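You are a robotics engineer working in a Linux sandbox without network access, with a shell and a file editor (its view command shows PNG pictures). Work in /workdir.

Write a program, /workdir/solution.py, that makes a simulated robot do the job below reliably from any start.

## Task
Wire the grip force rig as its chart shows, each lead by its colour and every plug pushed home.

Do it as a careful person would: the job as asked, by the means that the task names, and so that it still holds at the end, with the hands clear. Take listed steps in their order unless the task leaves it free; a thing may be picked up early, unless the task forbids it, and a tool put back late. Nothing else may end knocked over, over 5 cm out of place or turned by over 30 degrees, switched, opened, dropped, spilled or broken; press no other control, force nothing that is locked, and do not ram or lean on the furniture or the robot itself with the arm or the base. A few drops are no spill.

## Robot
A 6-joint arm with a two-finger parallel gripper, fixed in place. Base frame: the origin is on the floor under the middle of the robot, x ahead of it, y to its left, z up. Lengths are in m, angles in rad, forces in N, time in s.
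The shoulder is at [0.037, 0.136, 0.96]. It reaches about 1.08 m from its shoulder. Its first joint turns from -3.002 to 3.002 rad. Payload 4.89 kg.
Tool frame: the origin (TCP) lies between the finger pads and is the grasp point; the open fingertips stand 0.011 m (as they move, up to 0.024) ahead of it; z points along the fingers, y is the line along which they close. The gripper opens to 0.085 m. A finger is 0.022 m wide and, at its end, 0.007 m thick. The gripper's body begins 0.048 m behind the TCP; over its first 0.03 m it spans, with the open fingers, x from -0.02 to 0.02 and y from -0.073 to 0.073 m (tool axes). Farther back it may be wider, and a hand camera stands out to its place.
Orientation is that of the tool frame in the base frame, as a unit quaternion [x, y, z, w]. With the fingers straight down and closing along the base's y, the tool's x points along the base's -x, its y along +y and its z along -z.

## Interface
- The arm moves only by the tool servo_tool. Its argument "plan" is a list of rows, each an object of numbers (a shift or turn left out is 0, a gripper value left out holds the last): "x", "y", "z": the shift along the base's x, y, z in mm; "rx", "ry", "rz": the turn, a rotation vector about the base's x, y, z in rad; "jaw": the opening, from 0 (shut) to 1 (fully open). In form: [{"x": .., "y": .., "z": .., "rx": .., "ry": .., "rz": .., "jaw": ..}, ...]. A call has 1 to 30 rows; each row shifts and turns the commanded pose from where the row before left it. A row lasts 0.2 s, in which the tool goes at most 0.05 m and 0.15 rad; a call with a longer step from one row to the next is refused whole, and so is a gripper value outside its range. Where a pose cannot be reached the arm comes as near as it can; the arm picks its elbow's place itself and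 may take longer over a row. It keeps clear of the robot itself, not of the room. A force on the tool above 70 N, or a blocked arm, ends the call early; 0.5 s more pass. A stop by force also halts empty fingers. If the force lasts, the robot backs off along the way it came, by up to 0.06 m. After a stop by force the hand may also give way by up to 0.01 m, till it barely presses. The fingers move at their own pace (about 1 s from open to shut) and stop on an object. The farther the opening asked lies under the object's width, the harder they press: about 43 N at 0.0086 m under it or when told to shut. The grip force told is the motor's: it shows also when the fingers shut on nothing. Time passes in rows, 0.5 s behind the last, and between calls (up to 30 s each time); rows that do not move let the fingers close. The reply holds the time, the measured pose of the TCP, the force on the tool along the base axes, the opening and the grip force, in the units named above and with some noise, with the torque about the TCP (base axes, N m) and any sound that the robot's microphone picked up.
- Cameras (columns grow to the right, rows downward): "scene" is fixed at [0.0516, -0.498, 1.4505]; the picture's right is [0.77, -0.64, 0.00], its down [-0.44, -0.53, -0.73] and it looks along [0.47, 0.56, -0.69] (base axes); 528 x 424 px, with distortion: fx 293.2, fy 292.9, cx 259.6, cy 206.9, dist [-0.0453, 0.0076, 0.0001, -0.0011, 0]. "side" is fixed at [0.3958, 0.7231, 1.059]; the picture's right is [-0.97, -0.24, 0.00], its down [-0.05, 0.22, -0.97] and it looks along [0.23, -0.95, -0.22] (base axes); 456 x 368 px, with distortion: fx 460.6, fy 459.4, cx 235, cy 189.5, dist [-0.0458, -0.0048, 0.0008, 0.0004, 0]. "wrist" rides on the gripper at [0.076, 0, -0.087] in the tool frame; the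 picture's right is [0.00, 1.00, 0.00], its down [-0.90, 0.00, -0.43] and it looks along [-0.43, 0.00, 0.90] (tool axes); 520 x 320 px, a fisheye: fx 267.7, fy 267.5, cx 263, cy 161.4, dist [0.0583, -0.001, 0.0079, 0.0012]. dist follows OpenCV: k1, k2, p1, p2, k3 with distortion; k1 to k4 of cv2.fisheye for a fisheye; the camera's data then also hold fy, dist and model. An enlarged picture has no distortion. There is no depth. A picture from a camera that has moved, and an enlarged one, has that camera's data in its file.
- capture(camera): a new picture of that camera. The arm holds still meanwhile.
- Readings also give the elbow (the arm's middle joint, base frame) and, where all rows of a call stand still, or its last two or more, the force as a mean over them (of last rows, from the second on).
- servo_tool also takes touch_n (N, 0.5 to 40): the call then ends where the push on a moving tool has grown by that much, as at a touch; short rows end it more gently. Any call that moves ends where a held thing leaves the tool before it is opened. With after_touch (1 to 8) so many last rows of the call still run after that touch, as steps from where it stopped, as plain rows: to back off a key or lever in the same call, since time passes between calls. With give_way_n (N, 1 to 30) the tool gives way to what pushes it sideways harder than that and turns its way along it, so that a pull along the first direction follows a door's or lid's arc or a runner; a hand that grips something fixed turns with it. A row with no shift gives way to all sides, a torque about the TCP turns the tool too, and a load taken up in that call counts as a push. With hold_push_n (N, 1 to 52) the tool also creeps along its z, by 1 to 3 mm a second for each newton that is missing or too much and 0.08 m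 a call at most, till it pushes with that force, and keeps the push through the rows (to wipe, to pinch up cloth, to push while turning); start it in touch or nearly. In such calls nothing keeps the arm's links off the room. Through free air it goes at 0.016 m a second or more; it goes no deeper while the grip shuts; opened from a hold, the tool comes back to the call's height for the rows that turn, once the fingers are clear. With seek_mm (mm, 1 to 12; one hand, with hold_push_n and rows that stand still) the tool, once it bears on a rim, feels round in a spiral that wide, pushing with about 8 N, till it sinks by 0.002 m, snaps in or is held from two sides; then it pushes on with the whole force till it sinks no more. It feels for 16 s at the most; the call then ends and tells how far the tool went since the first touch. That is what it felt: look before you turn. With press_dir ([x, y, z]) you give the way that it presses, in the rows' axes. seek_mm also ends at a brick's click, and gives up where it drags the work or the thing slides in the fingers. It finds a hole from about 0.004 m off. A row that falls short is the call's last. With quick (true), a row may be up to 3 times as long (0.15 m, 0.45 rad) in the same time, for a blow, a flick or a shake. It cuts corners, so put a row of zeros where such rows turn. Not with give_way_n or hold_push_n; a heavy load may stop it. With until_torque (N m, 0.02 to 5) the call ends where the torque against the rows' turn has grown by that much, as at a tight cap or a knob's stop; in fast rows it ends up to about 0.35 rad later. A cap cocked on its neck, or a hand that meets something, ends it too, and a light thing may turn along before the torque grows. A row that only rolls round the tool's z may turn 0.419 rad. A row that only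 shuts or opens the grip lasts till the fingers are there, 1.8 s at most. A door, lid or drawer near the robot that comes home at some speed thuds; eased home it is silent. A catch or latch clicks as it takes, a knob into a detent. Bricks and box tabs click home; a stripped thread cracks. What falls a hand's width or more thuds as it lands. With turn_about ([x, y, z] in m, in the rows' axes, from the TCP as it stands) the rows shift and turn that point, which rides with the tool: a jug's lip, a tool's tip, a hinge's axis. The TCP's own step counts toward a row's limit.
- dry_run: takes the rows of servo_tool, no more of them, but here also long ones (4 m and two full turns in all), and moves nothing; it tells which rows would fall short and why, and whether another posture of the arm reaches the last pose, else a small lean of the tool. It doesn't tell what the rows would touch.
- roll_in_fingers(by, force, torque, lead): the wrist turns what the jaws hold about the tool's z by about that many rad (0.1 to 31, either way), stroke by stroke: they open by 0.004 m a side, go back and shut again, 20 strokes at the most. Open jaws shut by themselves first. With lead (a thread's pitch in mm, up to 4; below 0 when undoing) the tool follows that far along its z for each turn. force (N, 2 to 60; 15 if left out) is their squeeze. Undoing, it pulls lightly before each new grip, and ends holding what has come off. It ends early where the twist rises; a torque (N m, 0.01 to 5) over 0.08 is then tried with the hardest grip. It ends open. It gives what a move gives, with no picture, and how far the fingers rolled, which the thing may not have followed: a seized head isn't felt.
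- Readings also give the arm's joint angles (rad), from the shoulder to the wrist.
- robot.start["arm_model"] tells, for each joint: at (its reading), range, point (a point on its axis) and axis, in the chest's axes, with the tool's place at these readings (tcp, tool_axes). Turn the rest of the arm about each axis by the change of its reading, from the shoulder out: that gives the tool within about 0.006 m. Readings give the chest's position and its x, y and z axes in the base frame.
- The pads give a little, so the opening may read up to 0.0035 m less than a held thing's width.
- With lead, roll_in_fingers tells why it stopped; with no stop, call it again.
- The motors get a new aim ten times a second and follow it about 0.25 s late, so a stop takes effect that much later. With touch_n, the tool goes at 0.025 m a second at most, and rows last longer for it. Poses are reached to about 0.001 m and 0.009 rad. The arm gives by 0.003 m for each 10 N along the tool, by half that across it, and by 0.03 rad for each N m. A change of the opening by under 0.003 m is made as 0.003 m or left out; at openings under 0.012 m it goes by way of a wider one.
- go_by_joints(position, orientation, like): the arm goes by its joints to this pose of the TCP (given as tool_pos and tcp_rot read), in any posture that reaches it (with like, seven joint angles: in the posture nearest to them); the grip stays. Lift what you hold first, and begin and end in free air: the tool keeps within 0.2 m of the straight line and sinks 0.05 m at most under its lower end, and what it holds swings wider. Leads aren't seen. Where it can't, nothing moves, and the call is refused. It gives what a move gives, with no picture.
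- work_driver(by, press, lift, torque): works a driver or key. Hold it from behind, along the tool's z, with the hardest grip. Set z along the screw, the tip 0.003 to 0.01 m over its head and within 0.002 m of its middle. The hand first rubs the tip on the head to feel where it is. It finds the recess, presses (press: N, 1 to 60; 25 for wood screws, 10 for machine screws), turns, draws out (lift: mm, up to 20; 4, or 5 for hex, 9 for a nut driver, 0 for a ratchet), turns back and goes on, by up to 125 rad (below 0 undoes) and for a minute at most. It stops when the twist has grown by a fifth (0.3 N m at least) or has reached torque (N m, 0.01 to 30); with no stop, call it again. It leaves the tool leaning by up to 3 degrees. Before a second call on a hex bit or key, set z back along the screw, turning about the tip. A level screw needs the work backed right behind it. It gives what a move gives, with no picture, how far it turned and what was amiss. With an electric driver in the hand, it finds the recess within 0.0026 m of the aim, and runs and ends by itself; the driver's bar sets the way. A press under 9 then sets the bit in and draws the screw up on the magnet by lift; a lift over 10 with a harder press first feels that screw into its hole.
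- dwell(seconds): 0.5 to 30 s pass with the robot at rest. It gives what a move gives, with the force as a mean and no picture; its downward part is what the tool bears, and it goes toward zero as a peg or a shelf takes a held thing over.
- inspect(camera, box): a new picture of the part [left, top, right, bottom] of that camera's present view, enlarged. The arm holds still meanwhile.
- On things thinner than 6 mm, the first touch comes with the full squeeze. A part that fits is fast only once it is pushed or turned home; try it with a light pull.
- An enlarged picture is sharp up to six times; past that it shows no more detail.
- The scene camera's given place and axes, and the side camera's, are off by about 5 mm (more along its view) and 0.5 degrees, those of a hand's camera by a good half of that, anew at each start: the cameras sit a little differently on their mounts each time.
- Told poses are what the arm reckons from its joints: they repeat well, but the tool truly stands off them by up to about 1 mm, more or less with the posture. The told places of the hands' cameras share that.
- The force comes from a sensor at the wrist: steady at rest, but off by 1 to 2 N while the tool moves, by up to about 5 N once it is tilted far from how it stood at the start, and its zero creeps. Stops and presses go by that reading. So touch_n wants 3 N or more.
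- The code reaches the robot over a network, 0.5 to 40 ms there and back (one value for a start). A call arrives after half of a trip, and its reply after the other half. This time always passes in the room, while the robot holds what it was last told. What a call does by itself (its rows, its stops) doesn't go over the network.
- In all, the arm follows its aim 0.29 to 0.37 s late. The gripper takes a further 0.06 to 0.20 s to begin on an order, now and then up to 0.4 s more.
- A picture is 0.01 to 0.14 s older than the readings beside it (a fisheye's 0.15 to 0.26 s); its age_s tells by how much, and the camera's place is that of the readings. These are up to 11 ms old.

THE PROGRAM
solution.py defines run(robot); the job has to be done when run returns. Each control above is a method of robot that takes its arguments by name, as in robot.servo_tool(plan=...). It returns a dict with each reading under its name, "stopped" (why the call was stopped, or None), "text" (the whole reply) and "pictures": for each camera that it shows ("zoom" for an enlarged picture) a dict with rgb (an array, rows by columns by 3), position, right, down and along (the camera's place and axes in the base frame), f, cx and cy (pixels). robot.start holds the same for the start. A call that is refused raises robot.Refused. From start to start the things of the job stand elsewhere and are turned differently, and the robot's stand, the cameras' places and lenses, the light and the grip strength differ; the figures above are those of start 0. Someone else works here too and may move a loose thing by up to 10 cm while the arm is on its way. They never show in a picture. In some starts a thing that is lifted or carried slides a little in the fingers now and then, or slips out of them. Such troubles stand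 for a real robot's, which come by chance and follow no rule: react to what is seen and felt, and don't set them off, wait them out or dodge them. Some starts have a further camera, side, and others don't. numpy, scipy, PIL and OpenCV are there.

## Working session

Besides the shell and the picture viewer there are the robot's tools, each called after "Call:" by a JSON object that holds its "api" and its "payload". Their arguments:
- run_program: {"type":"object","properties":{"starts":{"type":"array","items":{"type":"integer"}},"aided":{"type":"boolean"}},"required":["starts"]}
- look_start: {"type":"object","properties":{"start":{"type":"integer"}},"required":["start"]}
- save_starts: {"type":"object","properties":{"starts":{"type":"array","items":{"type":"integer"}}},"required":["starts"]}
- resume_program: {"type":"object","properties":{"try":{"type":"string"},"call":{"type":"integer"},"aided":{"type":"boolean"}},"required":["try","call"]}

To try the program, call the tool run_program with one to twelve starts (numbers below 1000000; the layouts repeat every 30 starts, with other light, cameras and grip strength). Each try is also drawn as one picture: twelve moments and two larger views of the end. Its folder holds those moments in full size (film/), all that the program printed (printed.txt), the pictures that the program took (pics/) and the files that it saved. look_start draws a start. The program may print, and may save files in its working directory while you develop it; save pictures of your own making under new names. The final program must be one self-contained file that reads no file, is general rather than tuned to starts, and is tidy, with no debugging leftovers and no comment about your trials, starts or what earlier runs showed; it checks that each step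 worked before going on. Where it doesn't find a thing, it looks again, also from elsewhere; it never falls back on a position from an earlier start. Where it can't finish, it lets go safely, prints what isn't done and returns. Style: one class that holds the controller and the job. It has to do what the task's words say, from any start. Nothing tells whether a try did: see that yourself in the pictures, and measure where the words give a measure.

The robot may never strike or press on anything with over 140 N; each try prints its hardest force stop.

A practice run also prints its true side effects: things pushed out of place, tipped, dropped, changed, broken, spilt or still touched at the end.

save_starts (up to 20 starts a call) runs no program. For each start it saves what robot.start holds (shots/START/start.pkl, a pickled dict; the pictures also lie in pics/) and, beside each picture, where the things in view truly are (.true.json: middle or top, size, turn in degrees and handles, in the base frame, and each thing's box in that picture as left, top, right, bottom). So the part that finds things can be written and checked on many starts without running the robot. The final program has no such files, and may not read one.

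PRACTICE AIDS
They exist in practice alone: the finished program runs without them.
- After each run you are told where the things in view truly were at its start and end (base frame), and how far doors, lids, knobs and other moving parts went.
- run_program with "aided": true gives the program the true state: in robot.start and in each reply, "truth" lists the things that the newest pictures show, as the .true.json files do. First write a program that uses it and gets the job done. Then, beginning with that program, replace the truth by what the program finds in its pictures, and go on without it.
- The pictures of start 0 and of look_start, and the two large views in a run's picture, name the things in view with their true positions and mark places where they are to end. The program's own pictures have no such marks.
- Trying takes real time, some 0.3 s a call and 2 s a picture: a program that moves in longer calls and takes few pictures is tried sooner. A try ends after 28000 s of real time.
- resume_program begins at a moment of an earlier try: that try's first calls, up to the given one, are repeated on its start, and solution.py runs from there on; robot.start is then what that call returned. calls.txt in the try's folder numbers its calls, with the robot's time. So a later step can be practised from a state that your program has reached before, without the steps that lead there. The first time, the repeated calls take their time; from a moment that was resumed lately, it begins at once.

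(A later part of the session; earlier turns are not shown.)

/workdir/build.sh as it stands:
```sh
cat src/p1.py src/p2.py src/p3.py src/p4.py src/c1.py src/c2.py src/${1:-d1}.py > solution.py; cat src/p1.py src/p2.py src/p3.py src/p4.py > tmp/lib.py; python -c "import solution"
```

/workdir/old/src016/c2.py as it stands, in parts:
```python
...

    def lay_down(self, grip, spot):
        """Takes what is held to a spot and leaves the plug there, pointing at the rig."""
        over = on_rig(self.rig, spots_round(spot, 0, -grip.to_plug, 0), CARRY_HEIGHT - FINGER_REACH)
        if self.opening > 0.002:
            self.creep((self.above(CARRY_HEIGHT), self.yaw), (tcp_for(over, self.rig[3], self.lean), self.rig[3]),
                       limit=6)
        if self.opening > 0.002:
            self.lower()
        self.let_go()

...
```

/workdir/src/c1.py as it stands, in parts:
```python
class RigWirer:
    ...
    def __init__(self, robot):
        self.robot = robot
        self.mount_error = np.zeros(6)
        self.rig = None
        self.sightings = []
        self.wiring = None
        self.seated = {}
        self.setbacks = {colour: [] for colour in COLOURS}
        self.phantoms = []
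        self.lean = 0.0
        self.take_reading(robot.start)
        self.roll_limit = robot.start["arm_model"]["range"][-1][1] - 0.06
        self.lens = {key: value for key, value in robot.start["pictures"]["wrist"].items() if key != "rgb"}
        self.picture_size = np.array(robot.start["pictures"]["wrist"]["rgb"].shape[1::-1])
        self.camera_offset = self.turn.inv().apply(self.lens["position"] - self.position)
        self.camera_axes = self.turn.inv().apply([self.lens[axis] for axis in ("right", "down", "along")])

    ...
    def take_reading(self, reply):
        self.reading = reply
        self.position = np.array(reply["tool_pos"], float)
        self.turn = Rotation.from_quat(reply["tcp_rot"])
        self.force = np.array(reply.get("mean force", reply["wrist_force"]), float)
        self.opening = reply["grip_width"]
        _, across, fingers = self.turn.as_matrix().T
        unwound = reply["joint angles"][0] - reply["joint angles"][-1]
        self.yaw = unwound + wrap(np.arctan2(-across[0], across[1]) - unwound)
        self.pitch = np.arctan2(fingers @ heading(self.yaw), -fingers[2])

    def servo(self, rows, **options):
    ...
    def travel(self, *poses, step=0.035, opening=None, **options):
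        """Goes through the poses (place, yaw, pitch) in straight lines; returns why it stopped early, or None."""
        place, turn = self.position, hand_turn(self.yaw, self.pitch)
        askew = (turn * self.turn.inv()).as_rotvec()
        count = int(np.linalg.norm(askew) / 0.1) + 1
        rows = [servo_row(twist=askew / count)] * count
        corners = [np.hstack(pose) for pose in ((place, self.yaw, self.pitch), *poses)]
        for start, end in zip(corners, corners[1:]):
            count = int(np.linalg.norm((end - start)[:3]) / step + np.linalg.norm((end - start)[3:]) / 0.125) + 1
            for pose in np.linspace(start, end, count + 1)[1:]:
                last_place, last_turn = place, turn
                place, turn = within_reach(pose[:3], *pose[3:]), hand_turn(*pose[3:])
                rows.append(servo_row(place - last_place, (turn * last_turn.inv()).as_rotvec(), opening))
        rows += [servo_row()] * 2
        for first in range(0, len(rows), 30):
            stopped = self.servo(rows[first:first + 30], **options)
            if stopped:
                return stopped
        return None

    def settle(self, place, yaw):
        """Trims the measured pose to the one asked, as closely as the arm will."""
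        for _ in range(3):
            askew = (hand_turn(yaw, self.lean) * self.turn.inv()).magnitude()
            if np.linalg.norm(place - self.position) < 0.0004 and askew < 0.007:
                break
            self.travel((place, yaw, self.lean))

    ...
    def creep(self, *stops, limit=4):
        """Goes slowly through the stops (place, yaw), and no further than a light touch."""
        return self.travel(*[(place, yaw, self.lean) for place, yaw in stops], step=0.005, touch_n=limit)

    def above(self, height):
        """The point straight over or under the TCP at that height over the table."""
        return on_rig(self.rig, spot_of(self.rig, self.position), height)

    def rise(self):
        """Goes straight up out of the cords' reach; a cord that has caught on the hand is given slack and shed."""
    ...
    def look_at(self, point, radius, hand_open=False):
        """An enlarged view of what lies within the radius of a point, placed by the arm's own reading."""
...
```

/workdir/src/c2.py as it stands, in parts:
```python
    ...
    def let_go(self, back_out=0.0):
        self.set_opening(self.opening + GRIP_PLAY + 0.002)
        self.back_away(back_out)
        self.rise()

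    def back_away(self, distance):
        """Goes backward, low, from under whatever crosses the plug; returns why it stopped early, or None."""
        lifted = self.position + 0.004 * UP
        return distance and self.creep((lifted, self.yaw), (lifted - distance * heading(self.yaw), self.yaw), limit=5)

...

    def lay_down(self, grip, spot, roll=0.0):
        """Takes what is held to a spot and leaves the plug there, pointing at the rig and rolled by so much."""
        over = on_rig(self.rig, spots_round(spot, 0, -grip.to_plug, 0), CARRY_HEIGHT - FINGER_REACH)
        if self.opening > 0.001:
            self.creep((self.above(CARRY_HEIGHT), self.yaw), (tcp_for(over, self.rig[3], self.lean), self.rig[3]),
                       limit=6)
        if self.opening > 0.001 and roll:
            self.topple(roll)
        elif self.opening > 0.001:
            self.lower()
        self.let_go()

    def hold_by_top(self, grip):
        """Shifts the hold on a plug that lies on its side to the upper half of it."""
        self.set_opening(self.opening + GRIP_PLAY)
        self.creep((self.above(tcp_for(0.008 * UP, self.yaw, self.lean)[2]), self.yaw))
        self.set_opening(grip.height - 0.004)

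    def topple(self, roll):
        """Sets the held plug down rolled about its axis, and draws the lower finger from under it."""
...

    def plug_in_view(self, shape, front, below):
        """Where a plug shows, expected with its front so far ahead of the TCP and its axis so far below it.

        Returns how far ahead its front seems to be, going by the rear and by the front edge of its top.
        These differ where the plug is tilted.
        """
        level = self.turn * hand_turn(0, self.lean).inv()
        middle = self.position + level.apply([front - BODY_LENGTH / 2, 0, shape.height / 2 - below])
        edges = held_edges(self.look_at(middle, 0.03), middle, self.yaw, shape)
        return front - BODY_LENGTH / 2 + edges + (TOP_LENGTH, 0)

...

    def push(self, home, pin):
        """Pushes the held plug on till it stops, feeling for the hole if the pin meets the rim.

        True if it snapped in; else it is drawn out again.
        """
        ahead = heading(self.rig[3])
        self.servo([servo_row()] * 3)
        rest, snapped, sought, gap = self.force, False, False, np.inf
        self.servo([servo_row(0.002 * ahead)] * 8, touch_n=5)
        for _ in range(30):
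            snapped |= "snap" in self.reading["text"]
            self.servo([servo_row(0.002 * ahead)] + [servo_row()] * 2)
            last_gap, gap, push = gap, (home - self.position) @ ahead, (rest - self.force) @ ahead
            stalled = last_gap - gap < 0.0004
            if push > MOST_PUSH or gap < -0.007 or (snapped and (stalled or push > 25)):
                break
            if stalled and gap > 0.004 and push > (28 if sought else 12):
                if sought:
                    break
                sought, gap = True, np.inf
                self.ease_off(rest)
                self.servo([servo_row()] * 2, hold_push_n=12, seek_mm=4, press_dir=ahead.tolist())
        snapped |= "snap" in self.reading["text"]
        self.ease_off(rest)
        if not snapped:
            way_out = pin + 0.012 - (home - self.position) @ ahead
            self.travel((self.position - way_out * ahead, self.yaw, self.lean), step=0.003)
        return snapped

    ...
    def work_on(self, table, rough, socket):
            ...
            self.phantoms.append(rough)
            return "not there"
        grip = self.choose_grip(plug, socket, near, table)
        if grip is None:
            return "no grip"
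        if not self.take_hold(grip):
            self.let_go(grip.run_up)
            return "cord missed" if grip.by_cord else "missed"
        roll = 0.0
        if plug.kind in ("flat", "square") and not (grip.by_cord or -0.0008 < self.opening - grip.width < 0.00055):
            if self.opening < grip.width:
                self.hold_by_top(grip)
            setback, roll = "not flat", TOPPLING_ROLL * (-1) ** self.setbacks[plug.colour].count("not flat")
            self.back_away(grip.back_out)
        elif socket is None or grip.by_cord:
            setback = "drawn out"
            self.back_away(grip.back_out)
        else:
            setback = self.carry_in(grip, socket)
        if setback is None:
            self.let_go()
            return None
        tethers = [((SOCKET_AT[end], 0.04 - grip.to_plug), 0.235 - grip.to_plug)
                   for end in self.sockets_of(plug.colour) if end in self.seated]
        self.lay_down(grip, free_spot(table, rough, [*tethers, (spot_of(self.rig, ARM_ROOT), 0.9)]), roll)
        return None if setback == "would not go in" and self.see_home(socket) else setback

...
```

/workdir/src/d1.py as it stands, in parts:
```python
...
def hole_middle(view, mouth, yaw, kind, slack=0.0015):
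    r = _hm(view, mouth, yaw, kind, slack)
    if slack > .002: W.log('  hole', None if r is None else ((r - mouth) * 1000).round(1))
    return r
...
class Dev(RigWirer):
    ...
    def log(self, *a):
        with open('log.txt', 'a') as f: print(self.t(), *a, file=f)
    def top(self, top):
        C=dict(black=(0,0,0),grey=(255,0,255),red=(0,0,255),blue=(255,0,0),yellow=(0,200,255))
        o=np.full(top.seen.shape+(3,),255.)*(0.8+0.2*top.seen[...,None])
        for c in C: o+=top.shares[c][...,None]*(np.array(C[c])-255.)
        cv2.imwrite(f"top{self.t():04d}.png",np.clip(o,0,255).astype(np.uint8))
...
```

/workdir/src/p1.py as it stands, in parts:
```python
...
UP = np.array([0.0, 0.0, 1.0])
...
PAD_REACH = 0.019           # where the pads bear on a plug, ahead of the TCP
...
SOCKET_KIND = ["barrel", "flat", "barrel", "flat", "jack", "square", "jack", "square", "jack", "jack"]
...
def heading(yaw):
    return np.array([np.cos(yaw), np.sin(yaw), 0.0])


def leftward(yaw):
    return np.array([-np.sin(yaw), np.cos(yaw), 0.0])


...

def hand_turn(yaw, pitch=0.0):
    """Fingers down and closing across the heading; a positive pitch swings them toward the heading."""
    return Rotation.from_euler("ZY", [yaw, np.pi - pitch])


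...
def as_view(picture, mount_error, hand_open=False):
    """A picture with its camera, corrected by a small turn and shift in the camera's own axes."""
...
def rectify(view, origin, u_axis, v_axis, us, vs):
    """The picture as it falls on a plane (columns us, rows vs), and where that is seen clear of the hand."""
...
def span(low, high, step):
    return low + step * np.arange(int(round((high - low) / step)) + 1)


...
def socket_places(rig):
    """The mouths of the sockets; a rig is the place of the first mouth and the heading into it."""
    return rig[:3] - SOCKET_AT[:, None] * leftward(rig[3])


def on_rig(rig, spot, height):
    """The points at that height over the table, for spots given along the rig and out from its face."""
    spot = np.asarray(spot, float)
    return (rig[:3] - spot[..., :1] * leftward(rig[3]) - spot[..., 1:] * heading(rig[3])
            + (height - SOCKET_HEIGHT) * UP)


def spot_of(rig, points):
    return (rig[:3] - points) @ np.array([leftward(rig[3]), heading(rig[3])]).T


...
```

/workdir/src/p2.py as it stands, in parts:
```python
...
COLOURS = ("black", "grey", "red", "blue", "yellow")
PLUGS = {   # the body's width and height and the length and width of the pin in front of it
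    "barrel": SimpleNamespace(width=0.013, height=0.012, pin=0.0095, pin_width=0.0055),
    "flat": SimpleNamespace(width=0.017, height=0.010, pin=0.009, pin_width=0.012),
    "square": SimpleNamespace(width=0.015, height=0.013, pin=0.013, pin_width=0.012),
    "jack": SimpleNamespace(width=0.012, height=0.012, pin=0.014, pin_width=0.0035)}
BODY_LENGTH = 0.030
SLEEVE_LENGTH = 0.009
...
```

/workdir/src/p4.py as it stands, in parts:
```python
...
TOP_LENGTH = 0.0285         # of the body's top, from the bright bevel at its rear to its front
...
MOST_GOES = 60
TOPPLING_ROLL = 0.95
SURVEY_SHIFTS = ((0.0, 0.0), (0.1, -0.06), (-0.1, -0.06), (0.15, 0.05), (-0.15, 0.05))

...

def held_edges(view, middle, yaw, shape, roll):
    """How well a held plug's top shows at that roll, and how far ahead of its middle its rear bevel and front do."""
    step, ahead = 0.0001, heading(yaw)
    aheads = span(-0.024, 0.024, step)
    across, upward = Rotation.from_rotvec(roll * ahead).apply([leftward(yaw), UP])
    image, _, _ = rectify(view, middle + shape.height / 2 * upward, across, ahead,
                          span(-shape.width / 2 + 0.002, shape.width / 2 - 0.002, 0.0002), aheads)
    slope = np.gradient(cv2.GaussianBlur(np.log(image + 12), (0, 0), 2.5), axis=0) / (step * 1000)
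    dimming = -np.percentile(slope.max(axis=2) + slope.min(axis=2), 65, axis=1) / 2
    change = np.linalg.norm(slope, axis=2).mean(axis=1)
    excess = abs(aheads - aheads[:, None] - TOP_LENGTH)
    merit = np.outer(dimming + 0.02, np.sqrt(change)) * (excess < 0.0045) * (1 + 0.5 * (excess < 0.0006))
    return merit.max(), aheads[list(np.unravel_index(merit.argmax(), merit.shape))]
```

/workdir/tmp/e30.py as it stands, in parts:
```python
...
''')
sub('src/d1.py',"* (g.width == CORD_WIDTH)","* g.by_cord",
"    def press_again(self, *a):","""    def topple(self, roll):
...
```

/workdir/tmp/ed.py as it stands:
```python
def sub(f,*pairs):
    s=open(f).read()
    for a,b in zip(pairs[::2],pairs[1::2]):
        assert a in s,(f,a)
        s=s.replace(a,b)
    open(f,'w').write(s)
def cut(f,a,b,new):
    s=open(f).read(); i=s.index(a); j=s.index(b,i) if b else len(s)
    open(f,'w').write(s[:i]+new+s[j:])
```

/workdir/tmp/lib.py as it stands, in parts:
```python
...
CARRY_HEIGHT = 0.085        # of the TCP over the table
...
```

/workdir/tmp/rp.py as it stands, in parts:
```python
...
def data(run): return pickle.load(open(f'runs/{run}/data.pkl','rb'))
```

```bash
cd /workdir && cat > tmp/e40.py <<'E'
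from ed import *
sub('src/p1.py',
'''def hand_turn(yaw, pitch=0.0):
    """Fingers down and closing across the heading; a positive pitch swings them toward the heading."""
    return Rotation.from_euler("ZY", [yaw, np.pi - pitch])
''','''def hand_turn(yaw, pitch=0.0, bank=0.0):
    """Fingers down and closing across the heading; a pitch swings them toward the heading, a bank round it."""
    return Rotation.from_euler("ZXY", [yaw, bank, np.pi - pitch])
''')
sub('src/p2.py',
'''PLUGS = {   # the body's width and height and the length and width of the pin in front of it
    "barrel": SimpleNamespace(width=0.013, height=0.012, pin=0.0095, pin_width=0.0055),
    "flat": SimpleNamespace(width=0.017, height=0.010, pin=0.009, pin_width=0.012),
    "square": SimpleNamespace(width=0.015, height=0.013, pin=0.013, pin_width=0.012),
    "jack": SimpleNamespace(width=0.012, height=0.012, pin=0.014, pin_width=0.0035)}
''','''PLUGS = {   # the body's width and height and the length and width of the pin in front of it
    "barrel": SimpleNamespace(width=0.013, height=0.012, pin=0.0095, pin_width=0.0055, keyed=False),
    "flat": SimpleNamespace(width=0.017, height=0.010, pin=0.009, pin_width=0.012, keyed=True),
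    "square": SimpleNamespace(width=0.015, height=0.013, pin=0.013, pin_width=0.012, keyed=True),
    "jack": SimpleNamespace(width=0.012, height=0.012, pin=0.014, pin_width=0.0035, keyed=False)}
''')
sub('src/p4.py','''TOPPLING_ROLL = 0.95
''','''MOST_BANK = 0.42            # the hand can make up for a plug that is rolled by so much
TOPPLING_ROLL = 0.95
''')
cut('src/p4.py','def held_edges',None,'''def axis_height(shape, roll):
    """How high a plug's axis is over what it lies on."""
    return (shape.height * np.cos(roll) + shape.width * abs(np.sin(roll))) / 2


def held_edges(view, foot, yaw, shape, roll):
    """How well a held plug's top shows at that roll, and how far ahead of its foot the rear bevel and the front do."""
    step, ahead = 0.0001, heading(yaw)
    aheads = span(-0.024, 0.024, step)
    across, upward = Rotation.from_rotvec(roll * ahead).apply([leftward(yaw), UP])
    image, _, _ = rectify(view, foot + axis_height(shape, roll) * UP + shape.height / 2 * upward, across, ahead,
                          span(-shape.width / 2 + 0.002, shape.width / 2 - 0.002, 0.0002), aheads)
    slope = np.gradient(cv2.GaussianBlur(np.log(image + 12), (0, 0), 2.5), axis=0) / (step * 1000)
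    dimming = -np.percentile(slope.max(axis=2) + slope.min(axis=2), 65, axis=1) / 2
    change = np.linalg.norm(slope, axis=2).mean(axis=1)
    excess = abs(aheads - aheads[:, None] - TOP_LENGTH)
    merit = np.outer(dimming + 0.02, np.sqrt(change)) * (excess < 0.0045) * (1 + 0.5 * (excess < 0.0006))
    return merit.max(), aheads[list(np.unravel_index(merit.argmax(), merit.shape))]


def held_roll(view, foot, yaw, shape):
    """How a held plug is rolled about its axis: not at all, unless its top shows clearly better otherwise."""
    rolls = span(-0.8, 0.8, 0.025)
    merits = [held_edges(view, foot, yaw, shape, roll)[0] for roll in rolls]
    return rolls[np.argmax(merits)] if max(merits) > 1.5 * merits[len(rolls) // 2] else 0.0
''')
sub('src/c1.py',
'''        self.lean = 0.0
''','''        self.lean = 0.0
        self.bank = 0.0
        self.plug_roll = 0.0
''',
'''        self.pitch = np.arctan2(fingers @ heading(self.yaw), -fingers[2])
''','''        self.pitch = np.arcsin(fingers @ heading(self.yaw))
''',
'hand_turn(self.yaw, self.pitch)','hand_turn(self.yaw, self.pitch, self.bank)',
'hand_turn(*pose[3:])','hand_turn(*pose[3:], self.bank)',
'hand_turn(yaw, self.lean) * self.turn','hand_turn(yaw, self.lean, self.bank) * self.turn',
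'self.roll_limit','self.yaw_limit')
sub('src/c2.py',
'''        self.back_away(back_out)
        self.rise()
''','''        self.back_away(back_out)
        self.rise()
        self.bank = self.plug_roll = 0.0
''',
'''    def lay_down(self, grip, spot, roll=0.0):
        """Takes what is held to a spot and leaves the plug there, pointing at the rig and rolled by so much."""
        over =''','''    def lay_down(self, grip, spot):
        """Takes what is held to a spot and leaves the plug there, flat and pointing at the rig."""
        self.bank = 0.0
        over =''',
'''        if self.opening > 0.001 and roll:
            self.topple(roll)
''','''        if self.opening > 0.001 and abs(self.plug_roll) > MOST_BANK:
            self.topple(-self.plug_roll)
''',
'''            if stalled and gap > 0.004 and push > (28 if sought else 12):''',
'''            if stalled and gap > 0.0045 and push > (28 if sought else 15):''',
'''        roll = 0.0
        if plug.kind in ("flat", "square") and not (grip.by_cord or -0.0008 < self.opening - grip.width < 0.00055):
            if self.opening < grip.width:
                self.hold_by_top(grip)
            setback, roll = "not flat", TOPPLING_ROLL * (-1) ** self.setbacks[plug.colour].count("not flat")
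            self.back_away(grip.back_out)
''','''        if PLUGS[plug.kind].keyed and not grip.by_cord and self.opening < grip.width - 0.0008:
            setback = "on its side"
            self.plug_roll = TOPPLING_ROLL * (-1) ** self.setbacks[plug.colour].count(setback)
            self.hold_by_top(grip)
            self.back_away(grip.back_out)
''',
'''0.9)]), roll)''','''0.9)]))''')
cut('src/c2.py','    def plug_in_view','    def push(','''    def plug_in_view(self, shape, front, drop):
        """Looks at the held plug, whose front should be so far ahead of the TCP and whose foot so far below it.

        Notes how it is rolled, and returns how far ahead its front seems to be, going by the rear and by the front
        edge of its top. These differ where the plug is tilted.
        """
        level = self.turn * hand_turn(0, self.lean).inv()
        foot = self.position + level.apply([front - BODY_LENGTH / 2, 0, -drop])
        view = self.look_at(foot + shape.height * UP, 0.03)
        self.plug_roll = held_roll(view, foot, self.yaw, shape) if shape.keyed else 0.0
        return front - BODY_LENGTH / 2 + held_edges(view, foot, self.yaw, shape, self.plug_roll)[1] + (TOP_LENGTH, 0)

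    def carry_in(self, grip, socket):
        """Carries the held plug to its socket and pushes it home; returns the setback that was met, or None."""
        kind, yaw = SOCKET_KIND[socket], self.rig[3]
        shape, ahead, mouth = PLUGS[kind], heading(yaw), socket_places(self.rig)[socket]
        drop = self.position[2] - self.above(0)[2]
        pads, leeway = PAD_REACH * np.sin(self.lean), 0.0012 * (1 + 2.7 * self.lean)
        if self.back_away(grip.back_out):
            return "held back"
        expected = pads + grip.to_plug + BODY_LENGTH / 2
        fronts = self.plug_in_view(shape, expected, drop)
        front = np.median([expected, *fronts])
        if np.ptp(fronts) > 2.5 * leeway and self.setbacks[self.wiring[socket]].count("askew") < 2:
            return "askew"
        if not 0.017 < front - pads < 0.03 or abs(self.plug_roll) > MOST_BANK:
            return "held amiss"
        over_axis = (drop - axis_height(shape, self.plug_roll)) * UP
        stand_off = mouth - (front + shape.pin + 0.016) * ahead + over_axis
        way_in = on_rig(self.rig, spot_of(self.rig, stand_off - 0.015 * ahead), CARRY_HEIGHT)
        if self.creep((self.above(CARRY_HEIGHT), self.yaw), (way_in, yaw), (stand_off, yaw), limit=6):
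            return "held back"
        self.settle(stand_off, yaw)
        slid = min(abs(self.plug_in_view(shape, expected, drop) - fronts))
        if slid > leeway or self.opening < grip.width - 0.003 or abs(self.plug_roll) > MOST_BANK:
            return "slipped"
        hole = hole_middle(self.look_at(mouth, 0.025), mouth, yaw, kind, 0.0025)
        if hole is not None:
            mouth = mouth + leftward(yaw) * ((hole - mouth) @ leftward(yaw))
        self.bank = -self.plug_roll
        home = mouth - front * ahead + Rotation.from_rotvec(self.bank * ahead).apply(over_axis)
        self.settle(home - (shape.pin + 0.003) * ahead, yaw)
        return None if self.push(home, shape.pin) else "would not go in"

''')
sub('src/d1.py',
'''    def plug_in_view(self, shape, front, below):
        r = super().plug_in_view(shape, front, below)
''','''    def plug_in_view(self, shape, front, drop):
        r = super().plug_in_view(shape, front, drop); below = drop - shape.height / 2
        if abs(self.plug_roll) > .06: self.log('  ROLL', round(np.degrees(self.plug_roll)), self.opening)
''')
E
cd tmp && cp e40.py e40b.py && cd .. && PYTHONPATH=tmp python tmp/e40.py && sh build.sh && echo built && python - <<'E'
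import sys; sys.path.insert(0,'tmp')
from rp import *
for run,ts in (('019_start32',(1245,1261)),('016_start27',(743,760)),('016_start17',(772,783,1048,1065)),('016_start23',(832,965,1316,2066))):
    for d in data(run):
        if 'pic' in d and d['time'] in ts:
            sh=d['shape']; turn=Rotation.from_quat(d['quat']); level=turn*hand_turn(0,d['lean']).inv()
            foot=d['pos']+level.apply([d['front']-.015,0,-d['below']-sh.height/2]); a=turn.as_matrix().T[1]; yaw=np.arctan2(-a[0],a[1])
            v=as_view(d['pic'],d['err']); r=held_roll(v,foot,yaw,sh)
            print(run,d['time'],round(np.degrees(r)),(1000*(d['front']-.015+held_edges(v,foot,yaw,sh,r)[1]+(TOP_LENGTH,0))).round(1), round(1000*(d['below']+sh.height/2-axis_height(sh,r)),1), d['truth'])
E
```

```text
built
019_start32 1245 7 [20.1 19.9] 19.7 {'name': 'grey plug', 'centre': [0.624, -0.036, 0.746], 'size': [0.017, 0.01, 0.048], 'yaw': -114.0, 'tilt': 90, 'foot_top_z': [0.74, 0.752]}
019_start32 1261 6 [19.9 19.9] 19.9 {'name': 'grey plug', 'centre': [0.773, -0.05, 0.78], 'size': [0.017, 0.01, 0.048], 'yaw': -90.0, 'tilt': 90, 'foot_top_z': [0.774, 0.786]}
016_start27 743 9 [20.  19.4] 19.6 {'name': 'grey plug', 'centre': [0.576, 0.024, 0.747], 'size': [0.017, 0.01, 0.048], 'yaw': -129.0, 'tilt': 87, 'foot_top_z': [0.739, 0.754]}
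016_start27 760 10 [19.7 19.1] 19.4 {'name': 'grey plug', 'centre': [0.722, -0.001, 0.78], 'size': [0.017, 0.01, 0.048], 'yaw': -91.0, 'tilt': 87, 'foot_top_z': [0.773, 0.788]}
016_start17 772 0 [24.4 22.7] 19.7 {'name': 'grey plug', 'centre': [0.83, 0.148, 0.747], 'size': [0.017, 0.01, 0.048], 'yaw': 89.0, 'tilt': 85, 'foot_top_z': [0.739, 0.755]}
016_start17 783 0 [24.2 27.4] 19.7 {'name': 'grey plug', 'centre': [0.823, 0.155, 0.78], 'size': [0.017, 0.01, 0.048], 'yaw': 90.0, 'tilt': 85, 'foot_top_z': [0.773, 0.788]}
016_start17 1048 20 [20.4 20.4] 18.4 {'name': 'grey plug', 'centre': [0.708, 0.078, 0.747], 'size': [0.017, 0.01, 0.048], 'yaw': 30.0, 'tilt': 90, 'foot_top_z': [0.739, 0.755]}
016_start17 1065 21 [19.9 19.7] 18.2 {'name': 'grey plug', 'centre': [0.821, -0.001, 0.781], 'size': [0.017, 0.01, 0.048], 'yaw': 90.0, 'tilt': 90, 'foot_top_z': [0.773, 0.788]}
016_start23 832 17 [26.  24.3] 16.4 {'name': 'blue plug', 'centre': [0.685, -0.243, 0.751], 'size': [0.015, 0.013, 0.052], 'yaw': 134.0, 'tilt': 75, 'foot_top_z': [0.737, 0.766]}
016_start23 965 46 [20.9 19.6] 15.8 {'name': 'blue plug', 'centre': [0.676, -0.307, 0.749], 'size': [0.015, 0.013, 0.052], 'yaw': 69.0, 'tilt': 88, 'foot_top_z': [0.738, 0.76]}
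016_start23 1316 -32 [27.9 26.5] 20.3 {'name': 'blue plug', 'centre': [0.663, -0.252, 0.756], 'size': [0.015, 0.013, 0.052], 'yaw': 71.0, 'tilt': 83, 'foot_top_z': [0.743, 0.769]}
016_start23 2066 36 [24.  19.7] 15.8 {'name': 'blue plug', 'centre': [0.607, -0.308, 0.754], 'size': [0.015, 0.013, 0.052], 'yaw': -143.0, 'tilt': 81, 'foot_top_z': [0.74, 0.768]}
```

Call:
{"api": "run_program", "payload": {"starts": [32,42,27,57,17,23,62,66,72,69,47,53], "aided": true}}

```text
start 32: the program ran to its end; ended at 845 s after 465 calls; force stops 0; side effects: none; picture: runs/020_start32/film.png
truly, at the start (base frame, m): black lead middle [0.658, 0.173, 0.743]; black plug middle [0.72, 0.256, 0.746], turned -65.0 degrees; black plug middle [0.762, 0.165, 0.746], turned -65.0 degrees; grey lead middle [0.593, -0.093, 0.743]; grey plug middle [0.683, -0.04, 0.745], turned -89.0 degrees; grey plug middle [0.685, -0.141, 0.745], turned -88.0 degrees; red lead middle [0.699, -0.149, 0.743]; red plug middle [0.786, -0.088, 0.746], turned -83.0 degrees; red plug middle [0.798, -0.188, 0.746], turned -83.0 degrees; blue lead middle [0.556, -0.263, 0.743]; blue plug middle [0.645, -0.205, 0.746], turned -85.0 degrees; blue plug middle [0.653, -0.305, 0.746], turned -85.0 degrees; yellow lead middle [0.692, -0.367, 0.743]; yellow plug middle [0.788, -0.321, 0.746], turned -93.0 degrees; yellow plug middle [0.783, -0.421, 0.746], turned -93.0 degrees
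truly, at the end (base frame, m): black lead middle [0.726, 0.108, 0.766]; black plug middle [0.8, 0.215, 0.778], turned -90.0 degrees; black plug middle [0.8, 0.0, 0.777], turned -91.0 degrees; grey lead middle [0.714, 0.028, 0.767]; grey plug middle [0.8, 0.105, 0.778], turned -89.0 degrees; grey plug middle [0.8, -0.05, 0.779], turned -91.0 degrees; red lead middle [0.714, -0.172, 0.762]; red plug middle [0.802, -0.1, 0.778], turned -90.0 degrees; red plug middle [0.802, -0.245, 0.778], turned -90.0 degrees; blue lead middle [0.719, -0.242, 0.767]; blue plug middle [0.802, -0.15, 0.778], turned -90.0 degrees; blue plug middle [0.802, -0.335, 0.778], turned -90.0 degrees; yellow lead middle [0.711, -0.439, 0.762]; yellow plug middle [0.802, -0.389, 0.778], turned -90.0 degrees; yellow plug middle [0.802, -0.482, 0.778], turned -90.0 degrees; wiring chart middle [1.061, -0.136, 0.873], turned -81.0 degrees

start 42: the program ran to its end; ended at 955 s after 501 calls; force stops 0; side effects: none; picture: runs/020_start42/film.png
truly, at the start (base frame, m): black lead middle [0.651, 0.114, 0.743]; black plug middle [0.743, 0.164, 0.746], turned -90.0 degrees; black plug middle [0.742, 0.064, 0.746], turned -90.0 degrees; grey lead middle [0.757, 0.076, 0.745]; grey plug middle [0.857, 0.129, 0.745], turned -103.0 degrees; grey plug middle [0.834, 0.032, 0.745], turned -103.0 degrees; red lead middle [0.767, 0.065, 0.743]; red plug middle [0.873, 0.079, 0.746], turned -110.0 degrees; red plug middle [0.838, -0.015, 0.746], turned -110.0 degrees; blue lead middle [0.733, -0.188, 0.743]; blue plug middle [0.839, -0.193, 0.746], turned -121.0 degrees; blue plug middle [0.787, -0.279, 0.746], turned -121.0 degrees; yellow lead middle [0.714, -0.392,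 0.743]; yellow plug middle [0.82, -0.378, 0.746], turned -111.0 degrees; yellow plug middle [0.784, -0.472, 0.746], turned -111.0 degrees
truly, at the end (base frame, m): black lead middle [0.828, 0.158, 0.765]; black plug middle [0.9, 0.264, 0.778], turned -89.0 degrees; black plug middle [0.9, 0.05, 0.778], turned -90.0 degrees; grey lead middle [0.818, 0.062, 0.768]; grey plug middle [0.9, 0.155, 0.778], turned -90.0 degrees; grey plug middle [0.9, 0.0, 0.779], turned -90.0 degrees; red lead middle [0.813, -0.121, 0.765]; red plug middle [0.902, -0.05, 0.778], turned -90.0 degrees; red plug middle [0.902, -0.195, 0.778], turned -90.0 degrees; blue lead middle [0.82, -0.192, 0.764]; blue plug middle [0.902, -0.1, 0.778], turned -89.0 degrees; blue plug middle [0.902, -0.285, 0.778], turned -90.0 degrees; yellow lead middle [0.81, -0.386, 0.763]; yellow plug middle [0.902, -0.339, 0.778], turned -90.0 degrees; yellow plug middle [0.902, -0.432, 0.778], turned -90.0 degrees

start 27: the program ran to its end; ended at 994 s after 519 calls; force stops 0; side effects: none; picture: runs/020_start27/film.png
truly, at the start (base frame, m): black lead middle [0.575, 0.25, 0.743]; black plug middle [0.679, 0.244, 0.746], turned -122.0 degrees; black plug middle [0.626, 0.159, 0.746], turned -122.0 degrees; grey lead middle [0.558, -0.01, 0.744]; grey plug middle [0.657, 0.022, 0.746], turned -99.0 degrees; grey plug middle [0.638, -0.076, 0.745], turned -100.0 degrees; red lead middle [0.624, -0.004, 0.743]; red plug middle [0.706, 0.063, 0.746], turned -79.0 degrees; red plug middle [0.726, -0.035, 0.746], turned -79.0 degrees; blue lead middle [0.6, -0.258, 0.743]; blue plug middle [0.692, -0.206, 0.746], turned -89.0 degrees; blue plug middle [0.694, -0.306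, 0.746], turned -89.0 degrees; yellow lead middle [0.588, -0.458, 0.743]; yellow plug middle [0.646, -0.369, 0.746], turned -61.0 degrees; yellow plug middle [0.694, -0.456, 0.746], turned -61.0 degrees
truly, at the end (base frame, m): black lead middle [0.675, 0.158, 0.767]; black plug middle [0.75, 0.265, 0.778], turned -89.0 degrees; black plug middle [0.75, 0.05, 0.778], turned -91.0 degrees; grey lead middle [0.666, 0.082, 0.762]; grey plug middle [0.75, 0.155, 0.777], turned -88.0 degrees; grey plug middle [0.75, 0.0, 0.778], turned -90.0 degrees; red lead middle [0.664, -0.123, 0.764]; red plug middle [0.752, -0.05, 0.778], turned -90.0 degrees; red plug middle [0.752, -0.195, 0.778], turned -90.0 degrees; blue lead middle [0.67, -0.192, 0.764]; blue plug middle [0.752, -0.1, 0.778], turned -90.0 degrees; blue plug middle [0.752, -0.285, 0.778], turned -91.0 degrees; yellow lead middle [0.66, -0.386, 0.763]; yellow plug middle [0.752, -0.339, 0.778], turned -90.0 degrees; yellow plug middle [0.752, -0.432, 0.778], turned -90.0 degrees; wiring chart middle [0.963, -0.201, 0.873], turned -90.0 degrees

start 57: the program ran to its end; ended at 994 s after 526 calls; force stops 0; side effects: none; picture: runs/020_start57/film.png
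truly, at the start (base frame, m): black lead middle [0.575, 0.25, 0.743]; black plug middle [0.679, 0.244, 0.746], turned -122.0 degrees; black plug middle [0.626, 0.159, 0.746], turned -122.0 degrees; grey lead middle [0.558, -0.01, 0.744]; grey plug middle [0.657, 0.022, 0.746], turned -99.0 degrees; grey plug middle [0.638, -0.076, 0.745], turned -100.0 degrees; red lead middle [0.624, -0.004, 0.743]; red plug middle [0.706, 0.063, 0.746], turned -79.0 degrees; red plug middle [0.726, -0.035, 0.746], turned -79.0 degrees; blue lead middle [0.6, -0.258, 0.743]; blue plug middle [0.692, -0.206, 0.746], turned -89.0 degrees; blue plug middle [0.694, -0.306, 0.746], turned -89.0 degrees; yellow lead middle [0.588, -0.458, 0.743]; yellow plug middle [0.646, -0.369, 0.746], turned -61.0 degrees; yellow plug middle [0.694, -0.456, 0.746], turned -61.0 degrees
truly, at the end (base frame, m): black lead middle [0.675, 0.158, 0.768]; black plug middle [0.75, 0.264, 0.778], turned -88.0 degrees; black plug middle [0.75, 0.051, 0.778], turned -92.0 degrees; grey lead middle [0.666, 0.082, 0.762]; grey plug middle [0.75, 0.155, 0.778], turned -89.0 degrees; grey plug middle [0.75, 0.0, 0.778], turned -90.0 degrees; red lead middle [0.663, -0.123, 0.765]; red plug middle [0.752, -0.05, 0.778], turned -90.0 degrees; red plug middle [0.752, -0.195, 0.778], turned -90.0 degrees; blue lead middle [0.669, -0.192, 0.764]; blue plug middle [0.752, -0.1, 0.778], turned -89.0 degrees; blue plug middle [0.752, -0.285, 0.778], turned -91.0 degrees; yellow lead middle [0.66, -0.386, 0.763]; yellow plug middle [0.752, -0.339, 0.778], turned -90.0 degrees; yellow plug middle [0.752, -0.432, 0.778], turned -90.0 degrees; wiring chart middle [0.963, -0.201, 0.873], turned -90.0 degrees

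start 17: the program ran to its end; ended at 824 s after 454 calls; force stops 0; side effects: none; picture: runs/020_start17/film.png
truly, at the start (base frame, m): black lead middle [0.717, 0.167, 0.743]; black plug middle [0.761, 0.261, 0.746], turned -53.0 degrees; black plug middle [0.821, 0.181, 0.746], turned -53.0 degrees; grey lead middle [0.615, -0.026, 0.743]; grey plug middle [0.709, 0.017, 0.745], turned -94.0 degrees; grey plug middle [0.704, -0.075, 0.745], turned -90.0 degrees; red lead middle [0.728, 0.007, 0.743]; red plug middle [0.833, 0.015, 0.746], turned -113.0 degrees; red plug middle [0.794, -0.076, 0.746], turned -114.0 degrees; blue lead middle [0.638, -0.283, 0.743]; blue plug middle [0.719, -0.209, 0.746], turned -70.0 degrees; blue plug middle [0.734, -0.301, 0.746], turned -69.0 degrees; yellow lead middle [0.69, -0.4, 0.743]; yellow plug middle [0.795, -0.389, 0.746], turned -110.0 degrees; yellow plug middle [0.76, -0.478, 0.746], turned -113.0 degrees
truly, at the end (base frame, m): black lead middle [0.775, 0.157, 0.768]; black plug middle [0.85, 0.265, 0.779], turned -90.0 degrees; black plug middle [0.85, 0.05, 0.778], turned -91.0 degrees; grey lead middle [0.764, 0.077, 0.769]; grey plug middle [0.85, 0.155, 0.778], turned -89.0 degrees; grey plug middle [0.85, 0.0, 0.779], turned -90.0 degrees; red lead middle [0.763, -0.122, 0.764]; red plug middle [0.852, -0.05, 0.778], turned -90.0 degrees; red plug middle [0.852, -0.195, 0.778], turned -90.0 degrees; blue lead middle [0.769, -0.192, 0.765]; blue plug middle [0.852, -0.1, 0.778], turned -90.0 degrees; blue plug middle [0.852, -0.285, 0.778], turned -90.0 degrees; yellow lead middle [0.76, -0.386, 0.763]; yellow plug middle [0.852, -0.339, 0.778], turned -90.0 degrees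; yellow plug middle [0.852, -0.432, 0.778], turned -90.0 degrees

start 23: the program ran to its end; ended at 815 s after 453 calls; force stops 0; side effects: none; picture: runs/020_start23/film.png
truly, at the start (base frame, m): black lead middle [0.576, 0.287, 0.743]; black plug middle [0.68, 0.287, 0.746], turned -119.0 degrees; black plug middle [0.632, 0.199, 0.746], turned -119.0 degrees; grey lead middle [0.641, 0.071, 0.743]; grey plug middle [0.728, 0.128, 0.745], turned -85.0 degrees; grey plug middle [0.737, 0.029, 0.745], turned -85.0 degrees; red lead middle [0.58, -0.065, 0.743]; red plug middle [0.681, -0.034, 0.746], turned -101.0 degrees; red plug middle [0.663, -0.133, 0.746], turned -101.0 degrees; blue lead middle [0.58, -0.185, 0.743]; blue plug middle [0.686, -0.191, 0.746], turned -121.0 degrees; blue plug middle [0.634, -0.276, 0.746], turned -121.0 degrees; yellow lead middle [0.631, -0.443, 0.743]; yellow plug middle [0.72, -0.384, 0.746], turned -84.0 degrees; yellow plug middle [0.73, -0.483, 0.746], turned -84.0 degrees
truly, at the end (base frame, m): black lead middle [0.675, 0.157, 0.769]; black plug middle [0.75, 0.265, 0.778], turned -89.0 degrees; black plug middle [0.75, 0.05, 0.778], turned -90.0 degrees; grey lead middle [0.665, 0.078, 0.764]; grey plug middle [0.75, 0.155, 0.778], turned -89.0 degrees; grey plug middle [0.75, 0.0, 0.778], turned -90.0 degrees; red lead middle [0.663, -0.123, 0.765]; red plug middle [0.752, -0.05, 0.778], turned -90.0 degrees; red plug middle [0.752, -0.195, 0.778], turned -90.0 degrees; blue lead middle [0.669, -0.192, 0.766]; blue plug middle [0.752, -0.1, 0.778], turned -89.0 degrees; blue plug middle [0.752, -0.285, 0.778], turned -90.0 degrees; yellow lead middle [0.66, -0.386, 0.763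]; yellow plug middle [0.752, -0.339, 0.778], turned -90.0 degrees; yellow plug middle [0.752, -0.432, 0.778], turned -90.0 degrees; wiring chart middle [1.012, -0.065, 0.873], turned -75.0 degrees

start 62: the program ran to its end; ended at 802 s after 446 calls; force stops 0; side effects: none; picture: runs/020_start62/film.png
truly, at the start (base frame, m): black lead middle [0.658, 0.173, 0.743]; black plug middle [0.72, 0.256, 0.746], turned -65.0 degrees; black plug middle [0.762, 0.165, 0.746], turned -65.0 degrees; grey lead middle [0.593, -0.093, 0.743]; grey plug middle [0.683, -0.04, 0.745], turned -89.0 degrees; grey plug middle [0.685, -0.141, 0.745], turned -88.0 degrees; red lead middle [0.699, -0.149, 0.743]; red plug middle [0.786, -0.088, 0.746], turned -83.0 degrees; red plug middle [0.798, -0.188, 0.746], turned -83.0 degrees; blue lead middle [0.556, -0.263, 0.743]; blue plug middle [0.645, -0.205, 0.746], turned -85.0 degrees; blue plug middle [0.653, -0.305, 0.746], turned -85.0 degrees; yellow lead middle [0.692, -0.367, 0.743]; yellow plug middle [0.788, -0.321, 0.746], turned -93.0 degrees; yellow plug middle [0.783, -0.421, 0.746], turned -93.0 degrees
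truly, at the end (base frame, m): black lead middle [0.725, 0.108, 0.767]; black plug middle [0.8, 0.215, 0.778], turned -90.0 degrees; black plug middle [0.8, 0.001, 0.778], turned -92.0 degrees; grey lead middle [0.714, 0.028, 0.768]; grey plug middle [0.8, 0.105, 0.778], turned -89.0 degrees; grey plug middle [0.8, -0.05, 0.779], turned -90.0 degrees; red lead middle [0.714, -0.172, 0.763]; red plug middle [0.802, -0.1, 0.778], turned -90.0 degrees; red plug middle [0.802, -0.245, 0.778], turned -90.0 degrees; blue lead middle [0.719, -0.242, 0.767]; blue plug middle [0.802, -0.15, 0.778], turned -90.0 degrees; blue plug middle [0.802, -0.335, 0.778], turned -91.0 degrees; yellow lead middle [0.71, -0.436, 0.762]; yellow plug middle [0.802, -0.389, 0.778], turned -90.0 degrees; yellow plug middle [0.802, -0.482, 0.778], turned -90.0 degrees; wiring chart middle [1.061, -0.136, 0.873], turned -81.0 degrees

start 66: the program ran to its end; ended at 774 s after 432 calls; force stops 0; side effects: none; picture: runs/020_start66/film.png
truly, at the start (base frame, m): black lead middle [0.705, 0.13, 0.743]; black plug middle [0.793, 0.185, 0.746], turned -87.0 degrees; black plug middle [0.799, 0.085, 0.746], turned -87.0 degrees; grey lead middle [0.721, -0.031, 0.743]; grey plug middle [0.81, 0.024, 0.745], turned -87.0 degrees; grey plug middle [0.814, -0.076, 0.745], turned -87.0 degrees; red lead middle [0.728, -0.265, 0.743]; red plug middle [0.795, -0.183, 0.746], turned -67.0 degrees; red plug middle [0.834, -0.275, 0.746], turned -67.0 degrees; blue lead middle [0.608, -0.255, 0.743]; blue plug middle [0.685, -0.182, 0.746], turned -75.0 degrees; blue plug middle [0.711, -0.279, 0.746], turned -75.0 degrees; yellow lead middle [0.609, -0.436, 0.743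]; yellow plug middle [0.715, -0.428, 0.746], turned -114.0 degrees; yellow plug middle [0.674, -0.519, 0.746], turned -114.0 degrees
truly, at the end (base frame, m): black lead middle [0.775, 0.058, 0.769]; black plug middle [0.85, 0.165, 0.778], turned -89.0 degrees; black plug middle [0.85, -0.05, 0.778], turned -90.0 degrees; grey lead middle [0.765, -0.022, 0.763]; grey plug middle [0.85, 0.055, 0.778], turned -90.0 degrees; grey plug middle [0.85, -0.1, 0.778], turned -90.0 degrees; red lead middle [0.764, -0.222, 0.764]; red plug middle [0.852, -0.15, 0.778], turned -90.0 degrees; red plug middle [0.852, -0.295, 0.778], turned -90.0 degrees; blue lead middle [0.769, -0.292, 0.768]; blue plug middle [0.852, -0.2, 0.778], turned -90.0 degrees; blue plug middle [0.852, -0.385, 0.778], turned -91.0 degrees; yellow lead middle [0.76, -0.485, 0.763]; yellow plug middle [0.852, -0.439, 0.778], turned -90.0 degrees; yellow plug middle [0.852, -0.532, 0.778], turned -90.0 degrees

start 72: the program ran to its end; ended at 993 s after 513 calls; force stops 0; side effects: none; picture: runs/020_start72/film.png
truly, at the start (base frame, m): black lead middle [0.651, 0.114, 0.743]; black plug middle [0.743, 0.164, 0.746], turned -90.0 degrees; black plug middle [0.742, 0.064, 0.746], turned -90.0 degrees; grey lead middle [0.757, 0.076, 0.745]; grey plug middle [0.857, 0.13, 0.745], turned -103.0 degrees; grey plug middle [0.834, 0.032, 0.745], turned -103.0 degrees; red lead middle [0.767, 0.065, 0.743]; red plug middle [0.873, 0.079, 0.746], turned -110.0 degrees; red plug middle [0.838, -0.015, 0.746], turned -110.0 degrees; blue lead middle [0.733, -0.188, 0.743]; blue plug middle [0.839, -0.193, 0.746], turned -121.0 degrees; blue plug middle [0.787, -0.279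, 0.746], turned -121.0 degrees; yellow lead middle [0.714, -0.392, 0.743]; yellow plug middle [0.82, -0.378, 0.746], turned -111.0 degrees; yellow plug middle [0.784, -0.472, 0.746], turned -111.0 degrees
truly, at the end (base frame, m): black lead middle [0.828, 0.161, 0.764]; black plug middle [0.9, 0.265, 0.778], turned -89.0 degrees; black plug middle [0.9, 0.05, 0.779], turned -91.0 degrees; grey lead middle [0.818, 0.061, 0.768]; grey plug middle [0.9, 0.155, 0.778], turned -89.0 degrees; grey plug middle [0.9, 0.0, 0.778], turned -91.0 degrees; red lead middle [0.813, -0.121, 0.765]; red plug middle [0.902, -0.05, 0.778], turned -90.0 degrees; red plug middle [0.902, -0.195, 0.778], turned -90.0 degrees; blue lead middle [0.819, -0.191, 0.764]; blue plug middle [0.902, -0.1, 0.778], turned -89.0 degrees; blue plug middle [0.902, -0.284, 0.778], turned -92.0 degrees; yellow lead middle [0.81, -0.385, 0.763]; yellow plug middle [0.902, -0.339, 0.778], turned -90.0 degrees; yellow plug middle [0.902, -0.432, 0.778], turned -90.0 degrees

start 69: the program ran to its end; ended at 950 s after 514 calls; force stops 0; side effects: none; picture: runs/020_start69/film.png
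truly, at the start (base frame, m): black lead middle [0.687, 0.1, 0.743]; black plug middle [0.763, 0.17, 0.746], turned -76.0 degrees; black plug middle [0.788, 0.073, 0.746], turned -76.0 degrees; grey lead middle [0.664, -0.068, 0.743]; grey plug middle [0.737, 0.006, 0.745], turned -73.0 degrees; grey plug middle [0.766, -0.089, 0.745], turned -73.0 degrees; red lead middle [0.608, -0.132, 0.744]; red plug middle [0.68, -0.054, 0.746], turned -70.0 degrees; red plug middle [0.713, -0.149, 0.746], turned -71.0 degrees; blue lead middle [0.592, -0.319, 0.744]; blue plug middle [0.686, -0.272, 0.746], turned -91.0 degrees; blue plug middle [0.684, -0.371, 0.747], turned -93.0 degrees; yellow lead middle [0.668, -0.388, 0.743]; yellow plug middle [0.773, -0.374, 0.746], turned -110.0 degrees; yellow plug middle [0.739, -0.467, 0.746], turned -110.0 degrees
truly, at the end (base frame, m): black lead middle [0.735, 0.043, 0.769]; black plug middle [0.8, 0.164, 0.778], turned -87.0 degrees; black plug middle [0.8, -0.05, 0.777], turned -89.0 degrees; grey lead middle [0.714, -0.023, 0.769]; grey plug middle [0.8, 0.055, 0.778], turned -90.0 degrees; grey plug middle [0.8, -0.1, 0.778], turned -90.0 degrees; red lead middle [0.713, -0.223, 0.764]; red plug middle [0.802, -0.15, 0.778], turned -90.0 degrees; red plug middle [0.802, -0.295, 0.778], turned -90.0 degrees; blue lead middle [0.72, -0.288, 0.763]; blue plug middle [0.802, -0.2, 0.778], turned -90.0 degrees; blue plug middle [0.802, -0.385, 0.778], turned -91.0 degrees; yellow lead middle [0.71, -0.486, 0.763]; yellow plug middle [0.802, -0.439, 0.778], turned -90.0 degrees; yellow plug middle [0.802, -0.532, 0.778], turned -90.0 degrees; wiring chart middle [1.089, -0.21, 0.873], turned -81.0 degrees

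start 47: the program ran to its end; ended at 865 s after 463 calls; force stops 0; side effects: none; picture: runs/020_start47/film.png
truly, at the start (base frame, m): black lead middle [0.717, 0.167, 0.743]; black plug middle [0.761, 0.261, 0.746], turned -53.0 degrees; black plug middle [0.821, 0.181, 0.746], turned -53.0 degrees; grey lead middle [0.615, -0.026, 0.743]; grey plug middle [0.709, 0.017, 0.745], turned -94.0 degrees; grey plug middle [0.704, -0.075, 0.745], turned -90.0 degrees; red lead middle [0.728, 0.007, 0.743]; red plug middle [0.833, 0.015, 0.746], turned -113.0 degrees; red plug middle [0.794, -0.077, 0.746], turned -114.0 degrees; blue lead middle [0.638, -0.284, 0.743]; blue plug middle [0.719, -0.209, 0.746], turned -70.0 degrees; blue plug middle [0.734, -0.301, 0.746], turned -69.0 degrees; yellow lead middle [0.69, -0.4, 0.743]; yellow plug middle [0.795, -0.389, 0.746], turned -110.0 degrees; yellow plug middle [0.76, -0.479, 0.746], turned -113.0 degrees
truly, at the end (base frame, m): black lead middle [0.776, 0.157, 0.766]; black plug middle [0.85, 0.265, 0.778], turned -90.0 degrees; black plug middle [0.85, 0.05, 0.778], turned -91.0 degrees; grey lead middle [0.764, 0.077, 0.765]; grey plug middle [0.85, 0.154, 0.778], turned -88.0 degrees; grey plug middle [0.85, 0.0, 0.778], turned -90.0 degrees; red lead middle [0.763, -0.122, 0.766]; red plug middle [0.852, -0.05, 0.778], turned -90.0 degrees; red plug middle [0.852, -0.195, 0.778], turned -90.0 degrees; blue lead middle [0.769, -0.192, 0.765]; blue plug middle [0.852, -0.1, 0.778], turned -90.0 degrees; blue plug middle [0.852, -0.285, 0.778], turned -91.0 degrees; yellow lead middle [0.76, -0.386, 0.764]; yellow plug middle [0.852, -0.339, 0.778], turned -90.0 degrees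; yellow plug middle [0.852, -0.432, 0.778], turned -90.0 degrees

start 53: the program ran to its end; ended at 807 s after 468 calls; force stops 0; side effects: none; picture: runs/020_start53/film.png
truly, at the start (base frame, m): black lead middle [0.576, 0.287, 0.743]; black plug middle [0.68, 0.287, 0.746], turned -119.0 degrees; black plug middle [0.632, 0.199, 0.746], turned -119.0 degrees; grey lead middle [0.641, 0.071, 0.743]; grey plug middle [0.728, 0.128, 0.745], turned -85.0 degrees; grey plug middle [0.737, 0.029, 0.745], turned -85.0 degrees; red lead middle [0.58, -0.065, 0.743]; red plug middle [0.681, -0.034, 0.746], turned -101.0 degrees; red plug middle [0.663, -0.133, 0.746], turned -101.0 degrees; blue lead middle [0.58, -0.185, 0.743]; blue plug middle [0.686, -0.191, 0.746], turned -121.0 degrees; blue plug middle [0.634, -0.276, 0.746], turned -121.0 degrees; yellow lead middle [0.631, -0.443, 0.743]; yellow plug middle [0.72, -0.384, 0.746], turned -84.0 degrees; yellow plug middle [0.73, -0.483, 0.746], turned -84.0 degrees
truly, at the end (base frame, m): black lead middle [0.675, 0.157, 0.77]; black plug middle [0.75, 0.265, 0.778], turned -89.0 degrees; black plug middle [0.75, 0.05, 0.778], turned -90.0 degrees; grey lead middle [0.664, 0.078, 0.765]; grey plug middle [0.75, 0.155, 0.778], turned -89.0 degrees; grey plug middle [0.75, 0.0, 0.778], turned -91.0 degrees; red lead middle [0.663, -0.123, 0.765]; red plug middle [0.752, -0.05, 0.778], turned -90.0 degrees; red plug middle [0.752, -0.195, 0.778], turned -90.0 degrees; blue lead middle [0.669, -0.192, 0.765]; blue plug middle [0.752, -0.1, 0.778], turned -89.0 degrees; blue plug middle [0.752, -0.285, 0.778], turned -90.0 degrees; yellow lead middle [0.66, -0.386, 0.764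]; yellow plug middle [0.752, -0.339, 0.778], turned -90.0 degrees; yellow plug middle [0.752, -0.432, 0.778], turned -90.0 degrees; wiring chart middle [1.012, -0.065, 0.873], turned -75.0 degrees
```

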